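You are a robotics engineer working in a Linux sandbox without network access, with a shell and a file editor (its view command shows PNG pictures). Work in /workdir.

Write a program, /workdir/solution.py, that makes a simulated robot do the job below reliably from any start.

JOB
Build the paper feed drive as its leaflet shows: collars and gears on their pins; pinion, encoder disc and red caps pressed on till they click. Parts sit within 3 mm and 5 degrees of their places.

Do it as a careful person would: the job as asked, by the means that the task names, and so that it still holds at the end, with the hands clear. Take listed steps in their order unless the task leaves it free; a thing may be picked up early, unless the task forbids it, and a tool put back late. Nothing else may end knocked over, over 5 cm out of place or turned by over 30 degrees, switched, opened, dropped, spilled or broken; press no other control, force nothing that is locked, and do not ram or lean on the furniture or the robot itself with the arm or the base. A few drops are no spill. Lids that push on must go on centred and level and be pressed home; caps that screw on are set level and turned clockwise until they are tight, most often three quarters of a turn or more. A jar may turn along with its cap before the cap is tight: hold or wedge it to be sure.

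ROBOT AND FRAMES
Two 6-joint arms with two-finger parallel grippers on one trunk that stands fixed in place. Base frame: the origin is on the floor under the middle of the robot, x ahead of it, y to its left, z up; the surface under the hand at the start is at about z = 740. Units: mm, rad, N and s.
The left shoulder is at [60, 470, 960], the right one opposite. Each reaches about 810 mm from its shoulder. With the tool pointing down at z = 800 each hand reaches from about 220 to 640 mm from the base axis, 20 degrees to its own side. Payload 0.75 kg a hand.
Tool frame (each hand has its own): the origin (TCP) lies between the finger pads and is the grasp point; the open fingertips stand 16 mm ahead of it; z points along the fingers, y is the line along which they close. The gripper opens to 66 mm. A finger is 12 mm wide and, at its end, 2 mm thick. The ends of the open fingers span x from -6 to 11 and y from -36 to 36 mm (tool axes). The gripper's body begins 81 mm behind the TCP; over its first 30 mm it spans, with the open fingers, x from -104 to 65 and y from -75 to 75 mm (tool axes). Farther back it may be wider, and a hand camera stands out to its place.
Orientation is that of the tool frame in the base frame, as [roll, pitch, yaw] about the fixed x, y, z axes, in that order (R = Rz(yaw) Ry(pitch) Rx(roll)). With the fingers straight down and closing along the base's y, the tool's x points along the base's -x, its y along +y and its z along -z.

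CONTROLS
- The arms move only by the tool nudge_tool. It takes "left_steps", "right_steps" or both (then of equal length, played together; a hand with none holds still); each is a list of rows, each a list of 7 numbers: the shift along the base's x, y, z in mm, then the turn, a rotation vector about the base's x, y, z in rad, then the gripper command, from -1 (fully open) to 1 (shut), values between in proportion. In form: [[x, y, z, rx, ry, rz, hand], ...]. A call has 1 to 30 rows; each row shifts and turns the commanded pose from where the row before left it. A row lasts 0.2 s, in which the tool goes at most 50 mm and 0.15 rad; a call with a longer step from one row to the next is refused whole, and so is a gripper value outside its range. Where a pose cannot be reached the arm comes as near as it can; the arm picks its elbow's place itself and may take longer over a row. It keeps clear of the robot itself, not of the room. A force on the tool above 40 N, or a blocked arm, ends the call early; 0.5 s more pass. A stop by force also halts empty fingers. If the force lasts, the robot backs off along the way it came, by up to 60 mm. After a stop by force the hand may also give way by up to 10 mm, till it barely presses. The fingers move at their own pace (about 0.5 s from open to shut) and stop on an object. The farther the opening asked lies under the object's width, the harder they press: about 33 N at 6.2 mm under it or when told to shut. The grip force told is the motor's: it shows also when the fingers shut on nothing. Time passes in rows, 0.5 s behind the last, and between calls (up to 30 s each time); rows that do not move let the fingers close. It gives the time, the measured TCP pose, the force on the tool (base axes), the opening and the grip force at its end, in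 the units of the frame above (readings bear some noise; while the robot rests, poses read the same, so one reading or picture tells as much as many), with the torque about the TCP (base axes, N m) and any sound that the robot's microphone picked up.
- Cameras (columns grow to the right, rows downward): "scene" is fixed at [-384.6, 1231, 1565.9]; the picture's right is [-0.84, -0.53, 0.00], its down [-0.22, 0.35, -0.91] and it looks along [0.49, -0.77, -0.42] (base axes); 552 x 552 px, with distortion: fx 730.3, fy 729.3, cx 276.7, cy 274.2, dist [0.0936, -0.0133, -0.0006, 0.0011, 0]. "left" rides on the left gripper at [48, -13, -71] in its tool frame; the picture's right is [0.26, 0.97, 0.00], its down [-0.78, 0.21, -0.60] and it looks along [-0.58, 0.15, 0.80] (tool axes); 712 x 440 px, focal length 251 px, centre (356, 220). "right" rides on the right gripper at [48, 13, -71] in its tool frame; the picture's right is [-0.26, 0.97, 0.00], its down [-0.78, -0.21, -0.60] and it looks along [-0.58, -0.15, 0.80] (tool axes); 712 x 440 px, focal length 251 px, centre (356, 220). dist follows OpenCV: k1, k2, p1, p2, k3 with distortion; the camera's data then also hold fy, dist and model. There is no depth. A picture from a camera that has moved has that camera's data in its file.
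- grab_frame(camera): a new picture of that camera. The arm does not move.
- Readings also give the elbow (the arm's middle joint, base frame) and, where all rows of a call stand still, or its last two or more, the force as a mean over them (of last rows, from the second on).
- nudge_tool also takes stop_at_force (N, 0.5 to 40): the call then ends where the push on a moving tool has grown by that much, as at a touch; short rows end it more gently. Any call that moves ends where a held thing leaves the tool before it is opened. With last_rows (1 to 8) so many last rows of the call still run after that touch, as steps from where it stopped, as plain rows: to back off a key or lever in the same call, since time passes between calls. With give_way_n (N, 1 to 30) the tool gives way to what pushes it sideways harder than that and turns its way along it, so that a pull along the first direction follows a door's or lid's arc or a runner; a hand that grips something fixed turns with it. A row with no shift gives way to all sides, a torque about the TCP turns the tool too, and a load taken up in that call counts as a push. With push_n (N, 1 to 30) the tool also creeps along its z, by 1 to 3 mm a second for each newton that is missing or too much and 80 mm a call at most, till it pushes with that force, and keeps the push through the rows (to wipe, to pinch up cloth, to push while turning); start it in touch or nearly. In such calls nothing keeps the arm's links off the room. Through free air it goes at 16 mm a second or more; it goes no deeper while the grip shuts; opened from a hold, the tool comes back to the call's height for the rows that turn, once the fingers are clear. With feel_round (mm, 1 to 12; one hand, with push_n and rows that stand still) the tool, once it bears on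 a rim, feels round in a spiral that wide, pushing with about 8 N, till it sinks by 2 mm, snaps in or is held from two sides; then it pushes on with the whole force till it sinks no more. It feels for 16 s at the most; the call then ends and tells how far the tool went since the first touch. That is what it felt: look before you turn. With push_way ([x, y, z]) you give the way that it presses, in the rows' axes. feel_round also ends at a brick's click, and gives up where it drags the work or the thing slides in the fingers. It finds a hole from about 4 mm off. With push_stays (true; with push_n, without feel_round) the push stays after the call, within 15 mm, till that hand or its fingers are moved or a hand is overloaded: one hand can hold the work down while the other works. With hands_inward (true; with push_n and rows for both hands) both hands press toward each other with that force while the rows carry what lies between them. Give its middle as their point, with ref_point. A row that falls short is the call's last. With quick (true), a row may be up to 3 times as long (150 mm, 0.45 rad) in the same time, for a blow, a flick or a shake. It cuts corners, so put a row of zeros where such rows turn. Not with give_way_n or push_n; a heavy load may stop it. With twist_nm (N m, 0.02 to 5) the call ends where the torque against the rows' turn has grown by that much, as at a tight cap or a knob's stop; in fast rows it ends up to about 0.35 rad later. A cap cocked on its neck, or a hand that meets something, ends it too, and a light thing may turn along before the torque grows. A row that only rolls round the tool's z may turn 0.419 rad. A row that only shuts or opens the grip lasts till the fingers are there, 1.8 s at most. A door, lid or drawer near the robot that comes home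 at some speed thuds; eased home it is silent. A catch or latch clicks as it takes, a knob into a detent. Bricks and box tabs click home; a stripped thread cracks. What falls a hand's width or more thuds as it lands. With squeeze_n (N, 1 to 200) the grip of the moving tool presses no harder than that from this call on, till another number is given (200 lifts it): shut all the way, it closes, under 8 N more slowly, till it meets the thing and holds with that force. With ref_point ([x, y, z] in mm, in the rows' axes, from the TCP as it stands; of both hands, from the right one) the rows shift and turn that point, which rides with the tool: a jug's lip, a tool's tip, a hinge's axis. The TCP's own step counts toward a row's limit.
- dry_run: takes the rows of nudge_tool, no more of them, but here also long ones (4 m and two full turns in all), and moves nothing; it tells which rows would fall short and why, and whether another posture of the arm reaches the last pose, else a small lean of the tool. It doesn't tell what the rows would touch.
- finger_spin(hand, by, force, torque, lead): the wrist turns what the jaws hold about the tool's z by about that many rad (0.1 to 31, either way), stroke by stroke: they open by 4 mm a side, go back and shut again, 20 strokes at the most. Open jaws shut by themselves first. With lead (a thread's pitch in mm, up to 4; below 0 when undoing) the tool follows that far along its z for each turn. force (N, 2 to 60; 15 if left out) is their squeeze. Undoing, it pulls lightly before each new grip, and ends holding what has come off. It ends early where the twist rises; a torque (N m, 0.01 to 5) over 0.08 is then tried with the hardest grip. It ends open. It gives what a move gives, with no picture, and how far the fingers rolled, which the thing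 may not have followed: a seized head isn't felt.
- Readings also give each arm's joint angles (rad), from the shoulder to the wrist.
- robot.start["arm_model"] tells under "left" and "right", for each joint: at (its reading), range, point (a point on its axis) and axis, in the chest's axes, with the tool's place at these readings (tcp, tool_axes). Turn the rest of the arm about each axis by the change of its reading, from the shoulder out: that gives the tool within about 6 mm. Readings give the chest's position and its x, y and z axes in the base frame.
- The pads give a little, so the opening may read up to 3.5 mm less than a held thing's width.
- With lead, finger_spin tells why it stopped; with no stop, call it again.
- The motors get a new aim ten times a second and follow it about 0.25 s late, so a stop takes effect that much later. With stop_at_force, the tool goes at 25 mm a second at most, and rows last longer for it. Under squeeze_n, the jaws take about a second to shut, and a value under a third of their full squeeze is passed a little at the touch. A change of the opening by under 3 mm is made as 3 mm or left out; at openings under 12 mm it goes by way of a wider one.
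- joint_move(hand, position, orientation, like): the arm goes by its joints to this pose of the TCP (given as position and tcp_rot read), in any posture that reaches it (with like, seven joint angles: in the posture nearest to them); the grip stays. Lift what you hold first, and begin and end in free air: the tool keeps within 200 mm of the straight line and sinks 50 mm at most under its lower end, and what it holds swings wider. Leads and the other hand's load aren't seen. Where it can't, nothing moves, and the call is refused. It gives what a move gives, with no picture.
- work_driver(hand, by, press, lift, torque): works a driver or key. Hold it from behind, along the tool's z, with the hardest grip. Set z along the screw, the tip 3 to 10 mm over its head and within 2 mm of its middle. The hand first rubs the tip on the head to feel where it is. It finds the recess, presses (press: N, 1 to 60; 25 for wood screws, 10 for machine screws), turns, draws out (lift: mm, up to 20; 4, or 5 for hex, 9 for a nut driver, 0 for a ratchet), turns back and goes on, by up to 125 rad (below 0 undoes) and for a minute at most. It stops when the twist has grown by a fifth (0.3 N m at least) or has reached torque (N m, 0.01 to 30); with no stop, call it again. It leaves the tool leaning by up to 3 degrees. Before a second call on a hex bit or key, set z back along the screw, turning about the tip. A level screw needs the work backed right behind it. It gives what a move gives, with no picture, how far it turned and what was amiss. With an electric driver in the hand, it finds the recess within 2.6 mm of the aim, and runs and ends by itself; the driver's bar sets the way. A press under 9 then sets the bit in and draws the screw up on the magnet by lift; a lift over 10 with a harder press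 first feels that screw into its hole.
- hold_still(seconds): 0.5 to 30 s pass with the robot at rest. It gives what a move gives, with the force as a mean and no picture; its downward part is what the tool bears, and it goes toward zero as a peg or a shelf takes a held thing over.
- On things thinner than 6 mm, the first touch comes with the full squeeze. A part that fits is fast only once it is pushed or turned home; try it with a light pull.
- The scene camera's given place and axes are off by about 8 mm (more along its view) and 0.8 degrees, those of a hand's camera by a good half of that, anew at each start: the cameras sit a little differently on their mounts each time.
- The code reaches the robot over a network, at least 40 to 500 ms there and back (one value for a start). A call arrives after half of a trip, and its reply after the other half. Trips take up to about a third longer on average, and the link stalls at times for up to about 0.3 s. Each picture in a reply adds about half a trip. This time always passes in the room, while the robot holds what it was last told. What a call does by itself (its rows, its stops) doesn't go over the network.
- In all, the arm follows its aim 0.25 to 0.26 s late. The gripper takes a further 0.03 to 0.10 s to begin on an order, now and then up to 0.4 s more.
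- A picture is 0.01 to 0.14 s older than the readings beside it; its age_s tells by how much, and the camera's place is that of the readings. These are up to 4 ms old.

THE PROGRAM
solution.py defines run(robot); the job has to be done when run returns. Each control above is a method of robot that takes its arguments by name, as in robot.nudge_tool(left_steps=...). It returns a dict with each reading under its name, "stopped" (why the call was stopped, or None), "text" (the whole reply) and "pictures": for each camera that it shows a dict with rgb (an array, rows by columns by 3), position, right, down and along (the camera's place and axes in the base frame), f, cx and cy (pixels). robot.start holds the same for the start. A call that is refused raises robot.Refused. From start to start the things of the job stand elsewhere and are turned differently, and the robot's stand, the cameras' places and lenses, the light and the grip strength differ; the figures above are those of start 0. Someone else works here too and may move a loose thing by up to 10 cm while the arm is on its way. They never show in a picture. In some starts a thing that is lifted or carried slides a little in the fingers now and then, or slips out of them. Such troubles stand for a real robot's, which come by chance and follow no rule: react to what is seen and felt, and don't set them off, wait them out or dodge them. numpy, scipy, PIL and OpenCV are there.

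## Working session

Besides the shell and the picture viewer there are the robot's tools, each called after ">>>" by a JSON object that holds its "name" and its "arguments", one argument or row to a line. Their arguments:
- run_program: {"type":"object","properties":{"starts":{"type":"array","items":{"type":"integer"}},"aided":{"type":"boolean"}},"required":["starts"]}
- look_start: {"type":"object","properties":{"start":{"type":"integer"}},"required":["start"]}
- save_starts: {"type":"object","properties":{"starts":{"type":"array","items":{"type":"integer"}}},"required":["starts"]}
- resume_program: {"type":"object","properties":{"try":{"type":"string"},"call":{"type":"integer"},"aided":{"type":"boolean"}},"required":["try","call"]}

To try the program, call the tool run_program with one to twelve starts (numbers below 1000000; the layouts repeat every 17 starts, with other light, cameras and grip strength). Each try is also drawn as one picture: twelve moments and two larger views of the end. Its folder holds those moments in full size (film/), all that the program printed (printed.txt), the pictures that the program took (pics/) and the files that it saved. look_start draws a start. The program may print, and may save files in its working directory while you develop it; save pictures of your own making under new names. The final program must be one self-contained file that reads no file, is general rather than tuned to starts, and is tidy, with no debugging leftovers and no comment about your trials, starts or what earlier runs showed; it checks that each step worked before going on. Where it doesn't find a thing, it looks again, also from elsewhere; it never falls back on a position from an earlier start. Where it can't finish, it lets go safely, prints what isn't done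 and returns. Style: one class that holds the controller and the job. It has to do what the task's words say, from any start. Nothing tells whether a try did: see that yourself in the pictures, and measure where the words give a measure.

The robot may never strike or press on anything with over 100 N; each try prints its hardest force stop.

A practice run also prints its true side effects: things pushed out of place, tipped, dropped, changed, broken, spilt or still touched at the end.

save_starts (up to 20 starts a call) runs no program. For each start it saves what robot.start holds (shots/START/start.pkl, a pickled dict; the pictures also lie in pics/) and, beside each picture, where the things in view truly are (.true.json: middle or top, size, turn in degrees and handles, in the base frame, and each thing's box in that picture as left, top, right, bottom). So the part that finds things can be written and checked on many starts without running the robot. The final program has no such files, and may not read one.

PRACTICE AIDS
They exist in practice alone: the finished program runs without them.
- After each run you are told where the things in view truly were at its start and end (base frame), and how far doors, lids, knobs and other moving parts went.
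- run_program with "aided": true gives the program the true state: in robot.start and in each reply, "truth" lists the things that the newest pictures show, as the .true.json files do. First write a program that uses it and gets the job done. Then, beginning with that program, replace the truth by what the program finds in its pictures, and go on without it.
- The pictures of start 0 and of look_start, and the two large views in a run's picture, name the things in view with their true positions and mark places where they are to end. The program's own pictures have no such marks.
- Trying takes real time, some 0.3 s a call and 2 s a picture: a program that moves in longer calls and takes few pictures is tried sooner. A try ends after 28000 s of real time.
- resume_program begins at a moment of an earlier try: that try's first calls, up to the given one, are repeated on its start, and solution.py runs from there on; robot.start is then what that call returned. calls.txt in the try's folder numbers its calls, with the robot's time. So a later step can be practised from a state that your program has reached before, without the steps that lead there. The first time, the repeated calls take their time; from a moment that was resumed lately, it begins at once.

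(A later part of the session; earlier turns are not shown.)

>>> {"name": "run_program", "arguments": {
  "starts": [4007,4008,4009,4010,4011,4012,4013,4014,4015,4016,4017,4018]
}}

```text
start 4007: the program ran to its end; ended at 1047 s after 545 calls; force stops 0; side effects: none; picture: runs/034_start4007/film.png
truly, at the start (base frame, mm): white gear middle [607.0, -105.0, 755.0], turned -90.0 degrees; black gear middle [514.0, -127.0, 755.0], turned 5.0 degrees; short collar middle [419.0, 315.0, 750.0], turned -97.0 degrees; cream gear middle [600.0, 260.0, 755.0], turned -90.0 degrees; tall collar middle [502.0, 391.0, 749.0], turned 87.0 degrees; orange gear middle [458.0, -17.0, 755.0], turned 23.0 degrees; grey gear middle [612.0, 335.0, 755.0], turned -90.0 degrees; short collar middle [482.0, 361.0, 750.0], turned 37.0 degrees; green gear middle [624.0, -200.0, 755.0], turned -136.0 degrees; tall collar middle [478.0, 313.0, 755.0], turned -64.0 degrees; motor pinion middle [467.0, 119.0, 755.0], turned -33.0 degrees; encoder disc middle [443.0, 236.0, 753.0], turned 129.0 degrees; retaining cap middle [464.0, 32.0, 752.0], turned -148.0 degrees; retaining cap middle [420.0, 98.0, 752.0], turned -46.0 degrees; retaining cap middle [600.0, 395.0, 746.0], turned 63.0 degrees; retaining cap middle [496.0, 34.0, 752.0], turned 175.0 degrees
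truly, at the end (base frame, mm): white gear middle [561.0, 98.0, 765.0], turned -59.0 degrees; black gear middle [580.0, 129.0, 774.0], turned 41.0 degrees; cream gear middle [567.0, 164.0, 783.0], turned -100.0 degrees; tall collar middle [567.0, 164.0, 765.0], turned 44.0 degrees; orange gear middle [563.0, 45.0, 765.0], turned 34.0 degrees; grey gear middle [578.0, 21.0, 774.0], turned -139.0 degrees; green gear middle [565.0, -13.0, 783.0], turned -105.0 degrees; tall collar middle [565.0, -13.0, 765.0], turned -116.0 degrees; encoder disc middle [574.0, 70.0, 781.0], turned 83.0 degrees; retaining cap middle [562.0, 97.0, 781.0], turned -149.0 degrees; retaining cap middle [580.0, 129.0, 790.0], turned -60.0 degrees; retaining cap middle [567.0, 164.0, 799.0], turned -46.0 degrees; retaining cap middle [563.0, 46.0, 781.0], turned 163.0 degrees; retaining cap middle [565.0, -13.0, 799.0], turned 131.0 degrees; retaining cap middle [577.0, 21.0, 790.0], turned 17.0 degrees; waste ink beaker middle [720.0, -365.0, 778.0], turned -90.0 degrees
the tall collar is no longer where it was

start 4008: the program ran to its end; ended at 983 s after 470 calls; force stops 0; side effects: none; picture: runs/034_start4008/film.png
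truly, at the start (base frame, mm): white gear middle [313.0, -77.0, 755.0], turned -92.0 degrees; black gear middle [370.0, -160.0, 755.0], turned -90.0 degrees; short collar middle [411.0, 308.0, 750.0], turned 158.0 degrees; cream gear middle [450.0, 210.0, 755.0], turned -90.0 degrees; tall collar middle [517.0, 257.0, 749.0], turned 47.0 degrees; orange gear middle [289.0, -176.0, 755.0], turned -62.0 degrees; grey gear middle [462.0, 285.0, 755.0], turned -90.0 degrees; short collar middle [289.0, 303.0, 750.0], turned -133.0 degrees; green gear middle [457.0, -238.0, 755.0], turned -90.0 degrees; tall collar middle [346.0, 64.0, 755.0], turned -137.0 degrees; motor pinion middle [372.0, 190.0, 755.0], turned -90.0 degrees; encoder disc middle [300.0, 220.0, 753.0], turned 96.0 degrees; retaining cap middle [291.0, 175.0, 752.0], turned 29.0 degrees; retaining cap middle [327.0, 150.0, 752.0], turned 162.0 degrees; retaining cap middle [279.0, 337.0, 746.0], turned -109.0 degrees; retaining cap middle [336.0, -253.0, 752.0], turned 50.0 degrees
truly, at the end (base frame, mm): white gear middle [412.0, 48.0, 765.0], turned -3.0 degrees; black gear middle [430.0, 79.0, 774.0], turned -11.0 degrees; cream gear middle [417.0, 115.0, 783.0], turned -116.0 degrees; orange gear middle [414.0, -3.0, 765.0], turned 42.0 degrees; grey gear middle [428.0, -28.0, 774.0], turned -142.0 degrees; green gear middle [415.0, -62.0, 783.0], turned -50.0 degrees; tall collar middle [415.0, -62.0, 765.0], turned -165.0 degrees; encoder disc middle [424.0, 20.0, 781.0], turned -12.0 degrees; retaining cap middle [415.0, -62.0, 799.0], turned -44.0 degrees; retaining cap middle [430.0, 80.0, 790.0], turned 89.0 degrees; retaining cap middle [417.0, 115.0, 799.0], turned 118.0 degrees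; retaining cap middle [427.0, -28.0, 790.0], turned 116.0 degrees; retaining cap middle [413.0, -3.0, 781.0], turned 31.0 degrees; retaining cap middle [412.0, 48.0, 781.0], turned -134.0 degrees; waste ink beaker middle [570.0, -415.0, 778.0], turned -90.0 degrees; printer plug middle [600.0, -553.0, 778.0], turned -90.0 degrees

start 4009: the program ran to its end; ended at 1051 s after 561 calls; force stops 0; side effects: none; picture: runs/034_start4009/film.png
truly, at the start (base frame, mm): white gear middle [609.0, -200.0, 755.0], turned 91.0 degrees; black gear middle [603.0, -113.0, 755.0], turned 76.0 degrees; short collar middle [476.0, 255.0, 750.0], turned 149.0 degrees; cream gear middle [525.0, 310.0, 755.0], turned 96.0 degrees; tall collar middle [551.0, 256.0, 755.0], turned -108.0 degrees; orange gear middle [538.0, -157.0, 755.0], turned -170.0 degrees; grey gear middle [612.0, 335.0, 755.0], turned -90.0 degrees; short collar middle [478.0, 104.0, 750.0], turned 49.0 degrees; green gear middle [442.0, -172.0, 755.0], turned -48.0 degrees; tall collar middle [429.0, 132.0, 755.0], turned 174.0 degrees; motor pinion middle [646.0, 397.0, 747.0], turned -40.0 degrees; encoder disc middle [431.0, 255.0, 753.0], turned -40.0 degrees; retaining cap middle [475.0, 209.0, 752.0], turned 19.0 degrees; retaining cap middle [430.0, 15.0, 752.0], turned -9.0 degrees; retaining cap middle [444.0, 336.0, 752.0], turned 78.0 degrees; retaining cap middle [434.0, -33.0, 752.0], turned -37.0 degrees
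truly, at the end (base frame, mm): white gear middle [561.0, 98.0, 765.0], turned 126.0 degrees; black gear middle [579.0, 130.0, 774.0], turned 118.0 degrees; cream gear middle [567.0, 165.0, 783.0], turned 69.0 degrees; tall collar middle [567.0, 164.0, 765.0], turned -122.0 degrees; orange gear middle [563.0, 47.0, 765.0], turned -138.0 degrees; grey gear middle [578.0, 22.0, 774.0], turned -136.0 degrees; green gear middle [565.0, -12.0, 783.0], turned -8.0 degrees; tall collar middle [565.0, -12.0, 765.0], turned 144.0 degrees; encoder disc middle [574.0, 71.0, 781.0], turned -87.0 degrees; retaining cap middle [565.0, -12.0, 799.0], turned -30.0 degrees; retaining cap middle [563.0, 47.0, 781.0], turned -16.0 degrees; retaining cap middle [567.0, 165.0, 799.0], turned 29.0 degrees; retaining cap middle [561.0, 98.0, 781.0], turned -18.0 degrees; retaining cap middle [577.0, 22.0, 790.0], turned -127.0 degrees; retaining cap middle [580.0, 130.0, 790.0], turned -163.0 degrees; waste ink beaker middle [720.0, -365.0, 778.0], turned -90.0 degrees
the tall collar is no longer where it was

start 4010: the program ran to its end; ended at 849 s after 442 calls; force stops 0; side effects: none; picture: runs/034_start4010/film.png
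truly, at the start (base frame, mm): white gear middle [442.0, -147.0, 755.0], turned 171.0 degrees; black gear middle [313.0, -223.0, 755.0], turned 76.0 degrees; short collar middle [384.0, 253.0, 750.0], turned 157.0 degrees; cream gear middle [450.0, 210.0, 755.0], turned -90.0 degrees; tall collar middle [348.0, 318.0, 755.0], turned 135.0 degrees; orange gear middle [377.0, -245.0, 755.0], turned -90.0 degrees; grey gear middle [462.0, 285.0, 755.0], turned -90.0 degrees; short collar middle [278.0, 84.0, 750.0], turned 113.0 degrees; green gear middle [471.0, -261.0, 755.0], turned -81.0 degrees; tall collar middle [338.0, 28.0, 755.0], turned 95.0 degrees; motor pinion middle [285.0, 115.0, 755.0], turned 5.0 degrees; encoder disc middle [294.0, 276.0, 753.0], turned 60.0 degrees; retaining cap middle [417.0, 305.0, 752.0], turned 79.0 degrees; retaining cap middle [353.0, 187.0, 752.0], turned 38.0 degrees; retaining cap middle [297.0, -61.0, 752.0], turned -47.0 degrees; retaining cap middle [277.0, -4.0, 752.0], turned -51.0 degrees
truly, at the end (base frame, mm): white gear middle [412.0, 48.0, 765.0], turned -166.0 degrees; black gear middle [430.0, 79.0, 774.0], turned -168.0 degrees; cream gear middle [417.0, 114.0, 783.0], turned -109.0 degrees; tall collar middle [416.0, -63.0, 765.0], turned 25.0 degrees; orange gear middle [414.0, -3.0, 765.0], turned -51.0 degrees; grey gear middle [428.0, -29.0, 774.0], turned -149.0 degrees; green gear middle [415.0, -63.0, 783.0], turned -44.0 degrees; encoder disc middle [425.0, 20.0, 781.0], turned -56.0 degrees; retaining cap middle [414.0, -4.0, 781.0], turned 18.0 degrees; retaining cap middle [412.0, 48.0, 781.0], turned -34.0 degrees; retaining cap middle [430.0, 79.0, 790.0], turned 28.0 degrees; retaining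 cap middle [417.0, 114.0, 799.0], turned 90.0 degrees; retaining cap middle [428.0, -28.0, 790.0], turned 173.0 degrees; retaining cap middle [415.0, -63.0, 799.0], turned 81.0 degrees; waste ink beaker middle [570.0, -415.0, 778.0], turned -90.0 degrees; spray bottle middle [555.0, 650.0, 875.0], turned -90.0 degrees

start 4011: the program ran to its end; ended at 980 s after 426 calls; force stops 0; side effects: none; picture: runs/034_start4011/film.png
truly, at the start (base frame, mm): white gear middle [463.0, -149.0, 755.0], turned 98.0 degrees; black gear middle [305.0, -158.0, 755.0], turned -115.0 degrees; short collar middle [353.0, 382.0, 750.0], turned 24.0 degrees; cream gear middle [450.0, 310.0, 755.0], turned -90.0 degrees; tall collar middle [361.0, 442.0, 749.0], turned -71.0 degrees; orange gear middle [308.0, -39.0, 755.0], turned -66.0 degrees; grey gear middle [446.0, 403.0, 755.0], turned 17.0 degrees; short collar middle [280.0, 252.0, 750.0], turned 156.0 degrees; green gear middle [397.0, -92.0, 755.0], turned -7.0 degrees; tall collar middle [283.0, 394.0, 755.0], turned -38.0 degrees; motor pinion middle [277.0, 162.0, 755.0], turned -133.0 degrees; encoder disc middle [327.0, 284.0, 753.0], turned 114.0 degrees; retaining cap middle [270.0, 310.0, 752.0], turned -171.0 degrees; retaining cap middle [288.0, 56.0, 752.0], turned 75.0 degrees; retaining cap middle [269.0, 204.0, 752.0], turned -131.0 degrees; retaining cap middle [314.0, -91.0, 752.0], turned -50.0 degrees
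truly, at the end (base frame, mm): white gear middle [411.0, 148.0, 765.0], turned 149.0 degrees; black gear middle [430.0, 180.0, 774.0], turned -55.0 degrees; cream gear middle [417.0, 215.0, 783.0], turned -111.0 degrees; tall collar middle [417.0, 214.0, 765.0], turned -160.0 degrees; orange gear middle [413.0, 97.0, 765.0], turned -4.0 degrees; grey gear middle [427.0, 72.0, 774.0], turned -49.0 degrees; green gear middle [415.0, 38.0, 783.0], turned 9.0 degrees; tall collar middle [415.0, 38.0, 765.0], turned -143.0 degrees; encoder disc middle [424.0, 121.0, 781.0], turned 52.0 degrees; retaining cap middle [415.0, 38.0, 799.0], turned -30.0 degrees; retaining cap middle [427.0, 72.0, 790.0], turned -11.0 degrees; retaining cap middle [417.0, 215.0, 799.0], turned 66.0 degrees; retaining cap middle [411.0, 148.0, 781.0], turned 1.0 degrees; retaining cap middle [413.0, 97.0, 781.0], turned 157.0 degrees; retaining cap middle [430.0, 180.0, 790.0], turned 77.0 degrees; waste ink beaker middle [570.0, -315.0, 778.0], turned -90.0 degrees
the white gear is no longer where it was

start 4012: the program ran to its end; ended at 1150 s after 564 calls; force stops 0; side effects: none; picture: runs/034_start4012/film.png
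truly, at the start (base frame, mm): white gear middle [391.0, -246.0, 755.0], turned 90.0 degrees; black gear middle [466.0, -196.0, 755.0], turned 8.0 degrees; short collar middle [476.0, 147.0, 750.0], turned 32.0 degrees; cream gear middle [550.0, 160.0, 755.0], turned -90.0 degrees; tall collar middle [565.0, 290.0, 749.0], turned -122.0 degrees; orange gear middle [401.0, -157.0, 755.0], turned -95.0 degrees; grey gear middle [562.0, 235.0, 755.0], turned -90.0 degrees; short collar middle [407.0, 251.0, 750.0], turned -25.0 degrees; green gear middle [534.0, -292.0, 755.0], turned -18.0 degrees; tall collar middle [441.0, 178.0, 755.0], turned -19.0 degrees; motor pinion middle [511.0, 240.0, 755.0], turned 9.0 degrees; encoder disc middle [432.0, 100.0, 753.0], turned -83.0 degrees; retaining cap middle [542.0, -221.0, 752.0], turned 164.0 degrees; retaining cap middle [423.0, 216.0, 752.0], turned -16.0 degrees; retaining cap middle [467.0, 227.0, 752.0], turned -155.0 degrees; retaining cap middle [406.0, 164.0, 752.0], turned 38.0 degrees
truly, at the end (base frame, mm): white gear middle [512.0, -3.0, 765.0], turned 138.0 degrees; black gear middle [530.0, 28.0, 774.0], turned 53.0 degrees; cream gear middle [517.0, 64.0, 783.0], turned -100.0 degrees; tall collar middle [516.0, 64.0, 765.0], turned 132.0 degrees; orange gear middle [514.0, -54.0, 765.0], turned -73.0 degrees; grey gear middle [527.0, -79.0, 774.0], turned -169.0 degrees; green gear middle [514.0, -113.0, 783.0], turned 15.0 degrees; tall collar middle [515.0, -113.0, 765.0], turned -66.0 degrees; motor pinion middle [524.0, -31.0, 765.0], turned -68.0 degrees; encoder disc middle [524.0, -31.0, 781.0], turned -96.0 degrees; retaining cap middle [527.0, -79.0, 790.0], turned -178.0 degrees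; retaining cap middle [515.0, -113.0, 799.0], turned -59.0 degrees; retaining cap middle [530.0, 28.0, 790.0], turned 167.0 degrees; retaining cap middle [517.0, 64.0, 799.0], turned 9.0 degrees; retaining cap middle [513.0, -55.0, 781.0], turned 128.0 degrees; retaining cap middle [511.0, -3.0, 781.0], turned -158.0 degrees

start 4013: the program ran to its end; ended at 919 s after 523 calls; force stops 0; side effects: none; picture: runs/034_start4013/film.png
truly, at the start (base frame, mm): white gear middle [413.0, -242.0, 755.0], turned -151.0 degrees; black gear middle [537.0, -146.0, 755.0], turned -157.0 degrees; short collar middle [424.0, 289.0, 750.0], turned 28.0 degrees; cream gear middle [550.0, 210.0, 755.0], turned -90.0 degrees; tall collar middle [376.0, 57.0, 755.0], turned 80.0 degrees; orange gear middle [428.0, -177.0, 755.0], turned -91.0 degrees; grey gear middle [562.0, 285.0, 755.0], turned -90.0 degrees; short collar middle [392.0, 96.0, 750.0], turned 151.0 degrees; green gear middle [569.0, -245.0, 755.0], turned -59.0 degrees; tall collar middle [434.0, 345.0, 749.0], turned 168.0 degrees; motor pinion middle [376.0, 232.0, 755.0], turned -118.0 degrees; encoder disc middle [378.0, 294.0, 753.0], turned -128.0 degrees; retaining cap middle [439.0, 123.0, 752.0], turned -113.0 degrees; retaining cap middle [382.0, -121.0, 752.0], turned -170.0 degrees; retaining cap middle [421.0, 234.0, 752.0], turned 38.0 degrees; retaining cap middle [387.0, -10.0, 752.0], turned -73.0 degrees
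truly, at the end (base frame, mm): white gear middle [512.0, 48.0, 765.0], turned -112.0 degrees; black gear middle [530.0, 79.0, 774.0], turned -112.0 degrees; cream gear middle [517.0, 114.0, 783.0], turned -108.0 degrees; tall collar middle [515.0, -63.0, 765.0], turned 70.0 degrees; orange gear middle [513.0, -3.0, 765.0], turned -60.0 degrees; grey gear middle [527.0, -28.0, 774.0], turned -146.0 degrees; green gear middle [515.0, -62.0, 783.0], turned -34.0 degrees; tall collar middle [517.0, 115.0, 765.0], turned 66.0 degrees; motor pinion middle [524.0, 20.0, 765.0], turned -176.0 degrees; encoder disc middle [524.0, 20.0, 781.0], turned 172.0 degrees; retaining cap middle [515.0, -62.0, 799.0], turned -151.0 degrees; retaining cap middle [527.0, -28.0, 790.0], turned -146.0 degrees; retaining cap middle [517.0, 115.0, 799.0], turned 12.0 degrees; retaining cap middle [513.0, -4.0, 781.0], turned -76.0 degrees; retaining cap middle [511.0, 48.0, 781.0], turned -133.0 degrees; retaining cap middle [530.0, 79.0, 790.0], turned 101.0 degrees

start 4014: the program ran to its end; ended at 945 s after 526 calls; force stops 0; side effects: none; picture: runs/034_start4014/film.png
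truly, at the start (base frame, mm): white gear middle [555.0, -173.0, 755.0], turned -167.0 degrees; black gear middle [461.0, -186.0, 755.0], turned 49.0 degrees; short collar middle [493.0, 86.0, 750.0], turned -31.0 degrees; cream gear middle [591.0, 209.0, 755.0], turned 134.0 degrees; tall collar middle [492.0, 231.0, 755.0], turned 52.0 degrees; orange gear middle [468.0, -265.0, 755.0], turned 66.0 degrees; grey gear middle [542.0, 291.0, 755.0], turned 127.0 degrees; short collar middle [454.0, 49.0, 750.0], turned -63.0 degrees; green gear middle [607.0, -238.0, 755.0], turned -90.0 degrees; tall collar middle [438.0, 140.0, 755.0], turned 85.0 degrees; motor pinion middle [420.0, 14.0, 755.0], turned -164.0 degrees; encoder disc middle [430.0, 254.0, 753.0], turned 141.0 degrees; retaining cap middle [430.0, -28.0, 752.0], turned 22.0 degrees; retaining cap middle [497.0, 135.0, 752.0], turned -113.0 degrees; retaining cap middle [423.0, 98.0, 752.0], turned 154.0 degrees; retaining cap middle [487.0, 41.0, 752.0], turned 81.0 degrees
truly, at the end (base frame, mm): white gear middle [561.0, 48.0, 765.0], turned -149.0 degrees; black gear middle [579.0, 80.0, 774.0], turned 96.0 degrees; cream gear middle [567.0, 115.0, 783.0], turned 125.0 degrees; tall collar middle [564.0, -62.0, 765.0], turned 9.0 degrees; orange gear middle [563.0, -4.0, 765.0], turned 112.0 degrees; grey gear middle [577.0, -28.0, 774.0], turned 74.0 degrees; green gear middle [565.0, -62.0, 783.0], turned -66.0 degrees; tall collar middle [567.0, 115.0, 765.0], turned 76.0 degrees; motor pinion middle [574.0, 21.0, 765.0], turned 144.0 degrees; encoder disc middle [574.0, 21.0, 781.0], turned 91.0 degrees; retaining cap middle [561.0, 48.0, 781.0], turned 26.0 degrees; retaining cap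 middle [577.0, -28.0, 790.0], turned -147.0 degrees; retaining cap middle [567.0, 115.0, 799.0], turned 134.0 degrees; retaining cap middle [563.0, -3.0, 781.0], turned 63.0 degrees; retaining cap middle [565.0, -62.0, 799.0], turned 9.0 degrees; retaining cap middle [580.0, 80.0, 790.0], turned -53.0 degrees

start 4015: the program ran to its end; ended at 924 s after 511 calls; force stops 0; side effects: none; picture: runs/034_start4015/film.png
truly, at the start (base frame, mm): white gear middle [607.0, -105.0, 755.0], turned -90.0 degrees; black gear middle [520.0, -110.0, 755.0], turned -90.0 degrees; short collar middle [504.0, 361.0, 750.0], turned 16.0 degrees; cream gear middle [600.0, 260.0, 755.0], turned -90.0 degrees; tall collar middle [440.0, 315.0, 755.0], turned -161.0 degrees; orange gear middle [435.0, -123.0, 755.0], turned 33.0 degrees; grey gear middle [467.0, 241.0, 755.0], turned 79.0 degrees; short collar middle [499.0, 295.0, 750.0], turned 44.0 degrees; green gear middle [591.0, -185.0, 755.0], turned -63.0 degrees; tall collar middle [428.0, 357.0, 755.0], turned 12.0 degrees; motor pinion middle [641.0, 322.0, 755.0], turned 9.0 degrees; encoder disc middle [435.0, 130.0, 753.0], turned 3.0 degrees; retaining cap middle [530.0, 312.0, 752.0], turned 65.0 degrees; retaining cap middle [421.0, 279.0, 752.0], turned -179.0 degrees; retaining cap middle [429.0, 44.0, 752.0], turned 41.0 degrees; retaining cap middle [478.0, -227.0, 752.0], turned -156.0 degrees
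truly, at the end (base frame, mm): white gear middle [562.0, 98.0, 765.0], turned -62.0 degrees; black gear middle [580.0, 130.0, 774.0], turned -56.0 degrees; cream gear middle [567.0, 165.0, 783.0], turned -101.0 degrees; tall collar middle [564.0, -12.0, 765.0], turned 148.0 degrees; orange gear middle [563.0, 47.0, 765.0], turned 65.0 degrees; grey gear middle [578.0, 21.0, 774.0], turned 30.0 degrees; green gear middle [565.0, -12.0, 783.0], turned -26.0 degrees; tall collar middle [567.0, 165.0, 765.0], turned -25.0 degrees; motor pinion middle [574.0, 70.0, 765.0], turned -52.0 degrees; encoder disc middle [574.0, 70.0, 781.0], turned -24.0 degrees; retaining cap middle [561.0, 98.0, 781.0], turned 31.0 degrees; retaining cap middle [580.0, 129.0, 790.0], turned 162.0 degrees; retaining cap middle [563.0, 46.0, 781.0], turned 28.0 degrees; retaining cap middle [565.0, -12.0, 799.0], turned -40.0 degrees; retaining cap middle [567.0, 165.0, 799.0], turned 71.0 degrees; retaining cap middle [577.0, 22.0, 790.0], turned -49.0 degrees

start 4016: the program ran to its end; ended at 1003 s after 529 calls; force stops 0; side effects: none; picture: runs/034_start4016/film.png
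truly, at the start (base frame, mm): white gear middle [481.0, -139.0, 755.0], turned -176.0 degrees; black gear middle [520.0, -210.0, 755.0], turned -90.0 degrees; short collar middle [506.0, 196.0, 750.0], turned 33.0 degrees; cream gear middle [600.0, 160.0, 755.0], turned -90.0 degrees; tall collar middle [551.0, 250.0, 755.0], turned 180.0 degrees; orange gear middle [515.0, -284.0, 755.0], turned 64.0 degrees; grey gear middle [601.0, 249.0, 755.0], turned 178.0 degrees; short collar middle [426.0, 66.0, 750.0], turned 73.0 degrees; green gear middle [607.0, -288.0, 755.0], turned -90.0 degrees; tall collar middle [581.0, 209.0, 755.0], turned 174.0 degrees; motor pinion middle [469.0, 41.0, 755.0], turned 93.0 degrees; encoder disc middle [460.0, 107.0, 753.0], turned 170.0 degrees; retaining cap middle [543.0, 190.0, 752.0], turned -98.0 degrees; retaining cap middle [421.0, -209.0, 752.0], turned -171.0 degrees; retaining cap middle [445.0, 236.0, 752.0], turned -171.0 degrees; retaining cap middle [444.0, -54.0, 752.0], turned 88.0 degrees
truly, at the end (base frame, mm): white gear middle [562.0, -3.0, 765.0], turned -148.0 degrees; black gear middle [579.0, 28.0, 774.0], turned -98.0 degrees; cream gear middle [567.0, 63.0, 783.0], turned -106.0 degrees; tall collar middle [565.0, -113.0, 765.0], turned 118.0 degrees; orange gear middle [563.0, -55.0, 765.0], turned 124.0 degrees; grey gear middle [577.0, -79.0, 774.0], turned -168.0 degrees; green gear middle [564.0, -113.0, 783.0], turned -72.0 degrees; tall collar middle [567.0, 64.0, 765.0], turned 152.0 degrees; motor pinion middle [574.0, -31.0, 765.0], turned 138.0 degrees; encoder disc middle [574.0, -31.0, 781.0], turned -168.0 degrees; retaining cap middle [580.0, 29.0, 790.0], turned -119.0 degrees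; retaining cap middle [577.0, -79.0, 790.0], turned -151.0 degrees; retaining cap middle [567.0, 64.0, 799.0], turned 154.0 degrees; retaining cap middle [563.0, -54.0, 781.0], turned 96.0 degrees; retaining cap middle [561.0, -3.0, 781.0], turned -77.0 degrees; retaining cap middle [565.0, -113.0, 799.0], turned -21.0 degrees

start 4017: the program ran to its end; ended at 889 s after 456 calls; force stops 0; side effects: none; picture: runs/034_start4017/film.png
truly, at the start (base frame, mm): white gear middle [489.0, -219.0, 755.0], turned 125.0 degrees; black gear middle [420.0, -210.0, 755.0], turned -90.0 degrees; short collar middle [501.0, 294.0, 744.0], turned 14.0 degrees; cream gear middle [500.0, 160.0, 755.0], turned -90.0 degrees; tall collar middle [460.0, 228.0, 755.0], turned -102.0 degrees; orange gear middle [475.0, -289.0, 755.0], turned 50.0 degrees; grey gear middle [512.0, 235.0, 755.0], turned -90.0 degrees; short collar middle [329.0, 187.0, 750.0], turned 118.0 degrees; green gear middle [339.0, -259.0, 755.0], turned 86.0 degrees; tall collar middle [324.0, -35.0, 755.0], turned -1.0 degrees; motor pinion middle [377.0, 258.0, 755.0], turned 35.0 degrees; encoder disc middle [361.0, 117.0, 753.0], turned -113.0 degrees; retaining cap middle [439.0, 287.0, 746.0], turned -25.0 degrees; retaining cap middle [328.0, 51.0, 752.0], turned 86.0 degrees; retaining cap middle [346.0, 220.0, 752.0], turned -120.0 degrees; retaining cap middle [382.0, 185.0, 752.0], turned -29.0 degrees
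truly, at the end (base frame, mm): white gear middle [462.0, -2.0, 765.0], turned 158.0 degrees; black gear middle [480.0, 29.0, 774.0], turned -39.0 degrees; cream gear middle [467.0, 65.0, 783.0], turned -108.0 degrees; orange gear middle [464.0, -54.0, 765.0], turned 95.0 degrees; grey gear middle [477.0, -79.0, 774.0], turned -145.0 degrees; green gear middle [465.0, -113.0, 783.0], turned 158.0 degrees; encoder disc middle [474.0, -30.0, 781.0], turned 170.0 degrees; retaining cap middle [467.0, 64.0, 799.0], turned 48.0 degrees; retaining cap middle [465.0, -113.0, 799.0], turned 58.0 degrees; retaining cap middle [461.0, -2.0, 781.0], turned 160.0 degrees; retaining cap middle [463.0, -54.0, 781.0], turned -90.0 degrees; retaining cap middle [480.0, 29.0, 790.0], turned 143.0 degrees; retaining cap middle [477.0, -78.0, 790.0], turned -129.0 degrees; waste ink beaker middle [620.0, -465.0, 778.0], turned -90.0 degrees; spray bottle middle [605.0, 600.0, 875.0], turned -90.0 degrees; spray bottle trigger middle [605.0, 637.0, 965.0], turned to -0.0 degrees (shut 0.0, open 20.0)
truly, parts that move: output tray slides from 0 (shut) to 160 (open) mm: 160 at the start, 160 to 160 on the way, 160 at the end; spray bottle trigger turns from 0 (shut) to 20 (open) degrees: -0 at the start, -0 to -0 on the way, -0 at the end
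the fingers did not close on the short collar

start 4018: the program ran to its end; ended at 884 s after 466 calls; force stops 0; side effects: none; picture: runs/034_start4018/film.png
truly, at the start (base frame, mm): white gear middle [507.0, -155.0, 755.0], turned -90.0 degrees; black gear middle [360.0, -227.0, 755.0], turned 128.0 degrees; short collar middle [570.0, 339.0, 744.0], turned 97.0 degrees; cream gear middle [500.0, 210.0, 755.0], turned -90.0 degrees; tall collar middle [357.0, 270.0, 755.0], turned -139.0 degrees; orange gear middle [350.0, -137.0, 755.0], turned -3.0 degrees; grey gear middle [472.0, 288.0, 755.0], turned -100.0 degrees; short collar middle [393.0, 156.0, 750.0], turned 27.0 degrees; green gear middle [507.0, -238.0, 755.0], turned -90.0 degrees; tall collar middle [319.0, 175.0, 755.0], turned 60.0 degrees; motor pinion middle [392.0, 111.0, 755.0], turned 169.0 degrees; encoder disc middle [402.0, 200.0, 753.0], turned 53.0 degrees; retaining cap middle [334.0, 11.0, 752.0], turned -17.0 degrees; retaining cap middle [320.0, 270.0, 752.0], turned -30.0 degrees; retaining cap middle [390.0, 28.0, 752.0], turned 111.0 degrees; retaining cap middle [413.0, -125.0, 752.0], turned -29.0 degrees
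truly, at the end (base frame, mm): white gear middle [462.0, 48.0, 765.0], turned -60.0 degrees; black gear middle [480.0, 80.0, 774.0], turned -144.0 degrees; cream gear middle [467.0, 114.0, 783.0], turned -115.0 degrees; tall collar middle [465.0, -63.0, 765.0], turned 129.0 degrees; orange gear middle [463.0, -4.0, 765.0], turned 35.0 degrees; grey gear middle [478.0, -28.0, 774.0], turned -162.0 degrees; green gear middle [465.0, -62.0, 783.0], turned -52.0 degrees; encoder disc middle [474.0, 20.0, 781.0], turned 10.0 degrees; retaining cap middle [461.0, 48.0, 781.0], turned 12.0 degrees; retaining cap middle [467.0, 114.0, 799.0], turned 130.0 degrees; retaining cap middle [463.0, -4.0, 781.0], turned 108.0 degrees; retaining cap middle [480.0, 79.0, 790.0], turned 8.0 degrees; retaining cap middle [465.0, -63.0, 799.0], turned -94.0 degrees; retaining cap middle [477.0, -28.0, 790.0], turned 172.0 degrees; waste ink beaker middle [620.0, -415.0, 778.0], turned -90.0 degrees; printer plug middle [650.0, -553.0, 778.0], turned -90.0 degrees
the white gear is no longer where it was
```

```bash
cd /workdir && cp solution.py old/final1.py && ls runs/034_start4017/pics | head -8; ls runs/034_start4017/pics | wc -l; python3 - <<'E'
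import cv2,glob,numpy as np
ims=[]
for d in sorted(glob.glob('/workdir/runs/034_*')):
    f=sorted(glob.glob(d+'/pics/*.png'),key=lambda p:int(p.split('/')[-1].split('_')[0]))[-1]
    im=cv2.imread(f); im=cv2.resize(im,None,fx=.62,fy=.62,interpolation=cv2.INTER_AREA); cv2.putText(im,d[-4:],(4,14),0,.5,(0,255,255)); ims.append(im)
cv2.imwrite('/workdir/tmp/a.png',np.vstack([np.hstack(ims[i:i+3]) for i in range(0,12,3)]))
E
```

```text
000_left.json
000_left.png
000_right.json
000_right.png
000_scene.json
000_scene.png
009_right.json
009_right.png
228
```

View /workdir/tmp/a.png

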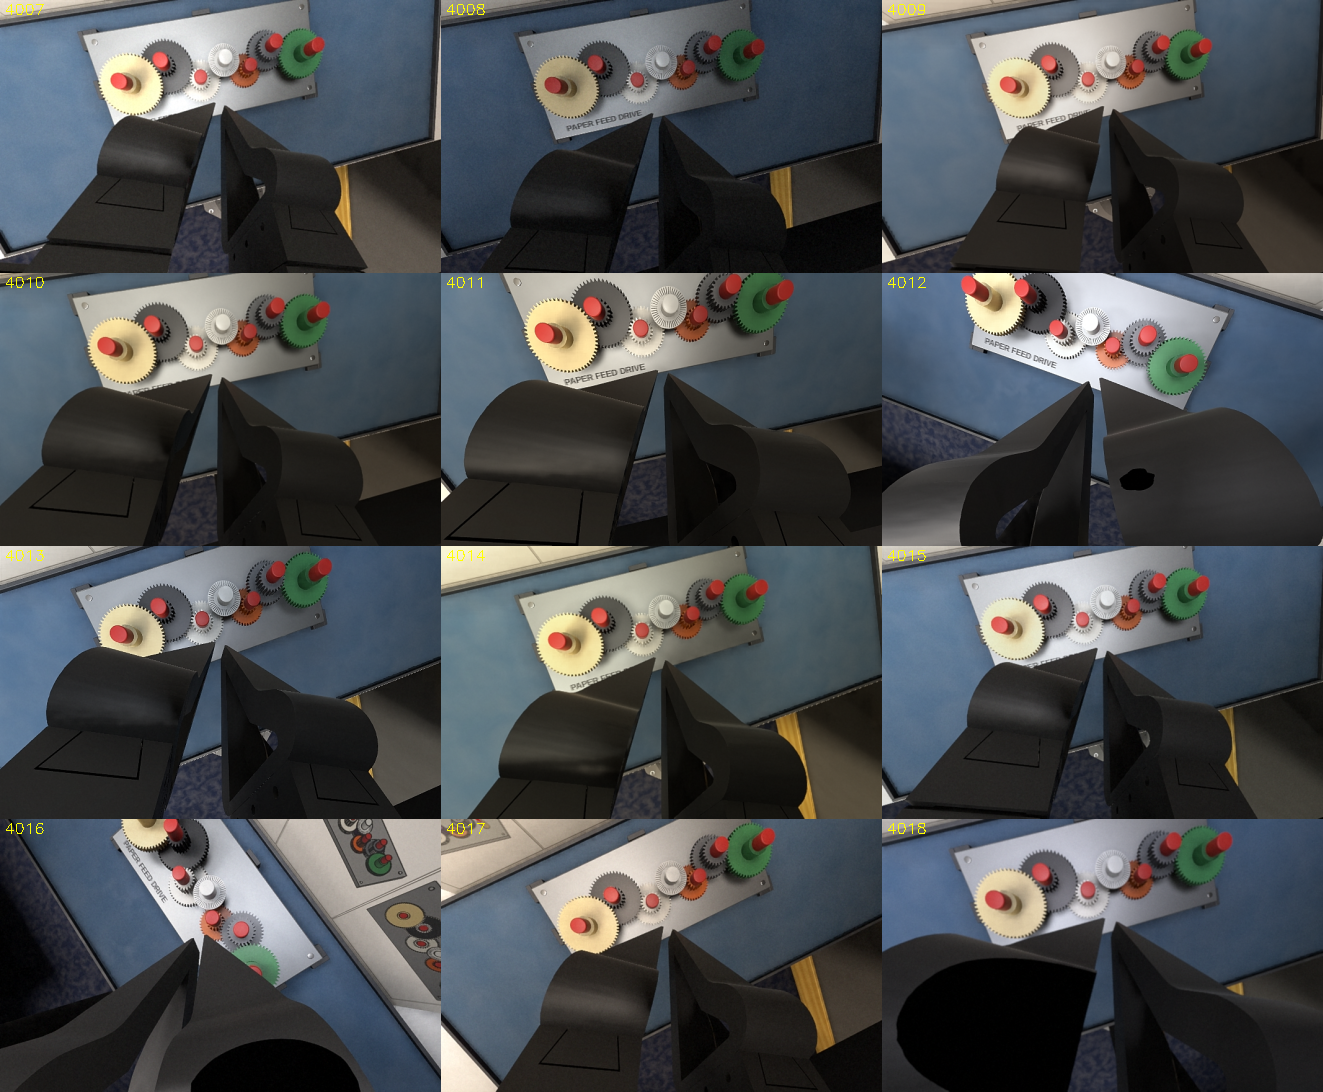

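```bash
cd /workdir && ls runs/034_start4017/pics/*.png | sed 's/.*\///' | tr '\n' ' ' | cut -c1-900; python3 - <<'E'
import cv2,glob,numpy as np
fs=sorted(glob.glob('/workdir/runs/034_start4017/pics/*left.png'),key=lambda p:int(p.split('/')[-1].split('_')[0]))
fs=[f for f in fs if 95<int(f.split('/')[-1].split('_')[0])<190][:20]
ims=[]
for f in fs:
    im=cv2.imread(f)[40:330,180:540]; im=(255*(im/255.)**.7).astype(np.uint8); cv2.putText(im,f.split('/')[-1][:3],(4,14),0,.5,(0,255,255)); ims.append(im)
while len(ims)%5: ims.append(ims[0]*0)
cv2.imwrite('/workdir/tmp/a.png',np.vstack([np.hstack(ims[i:i+5]) for i in range(0,len(ims),5)]))
E
```

```text
000_left.png 000_right.png 000_scene.png 009_right.png 010_right.png 013_right.png 015_right.png 018_right.png 020_right.png 023_right.png 027_left.png 028_left.png 031_left.png 033_left.png 036_left.png 038_left.png 043_left.png 046_left.png 056_left.png 058_left.png 076_left.png 080_right.png 082_right.png 087_right.png 089_right.png 101_right.png 104_right.png 106_right.png 110_right.png 113_right.png 122_right.png 126_left.png 128_left.png 133_left.png 139_left.png 141_left.png 143_left.png 146_left.png 150_left.png 152_left.png 166_left.png 170_left.png 172_left.png 176_left.png 179_left.png 193_left.png 197_left.png 199_left.png 203_left.png 205_left.png 215_left.png 219_left.png 221_left.png 225_left.png 229_left.png 239_left.png 242_left.png 244_left.png 248_left.png 250_left.png 259_left.png 267_left.png 271_right.png 273_right.png 278_right.png 280_right.png 291_right.png 293_r
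```

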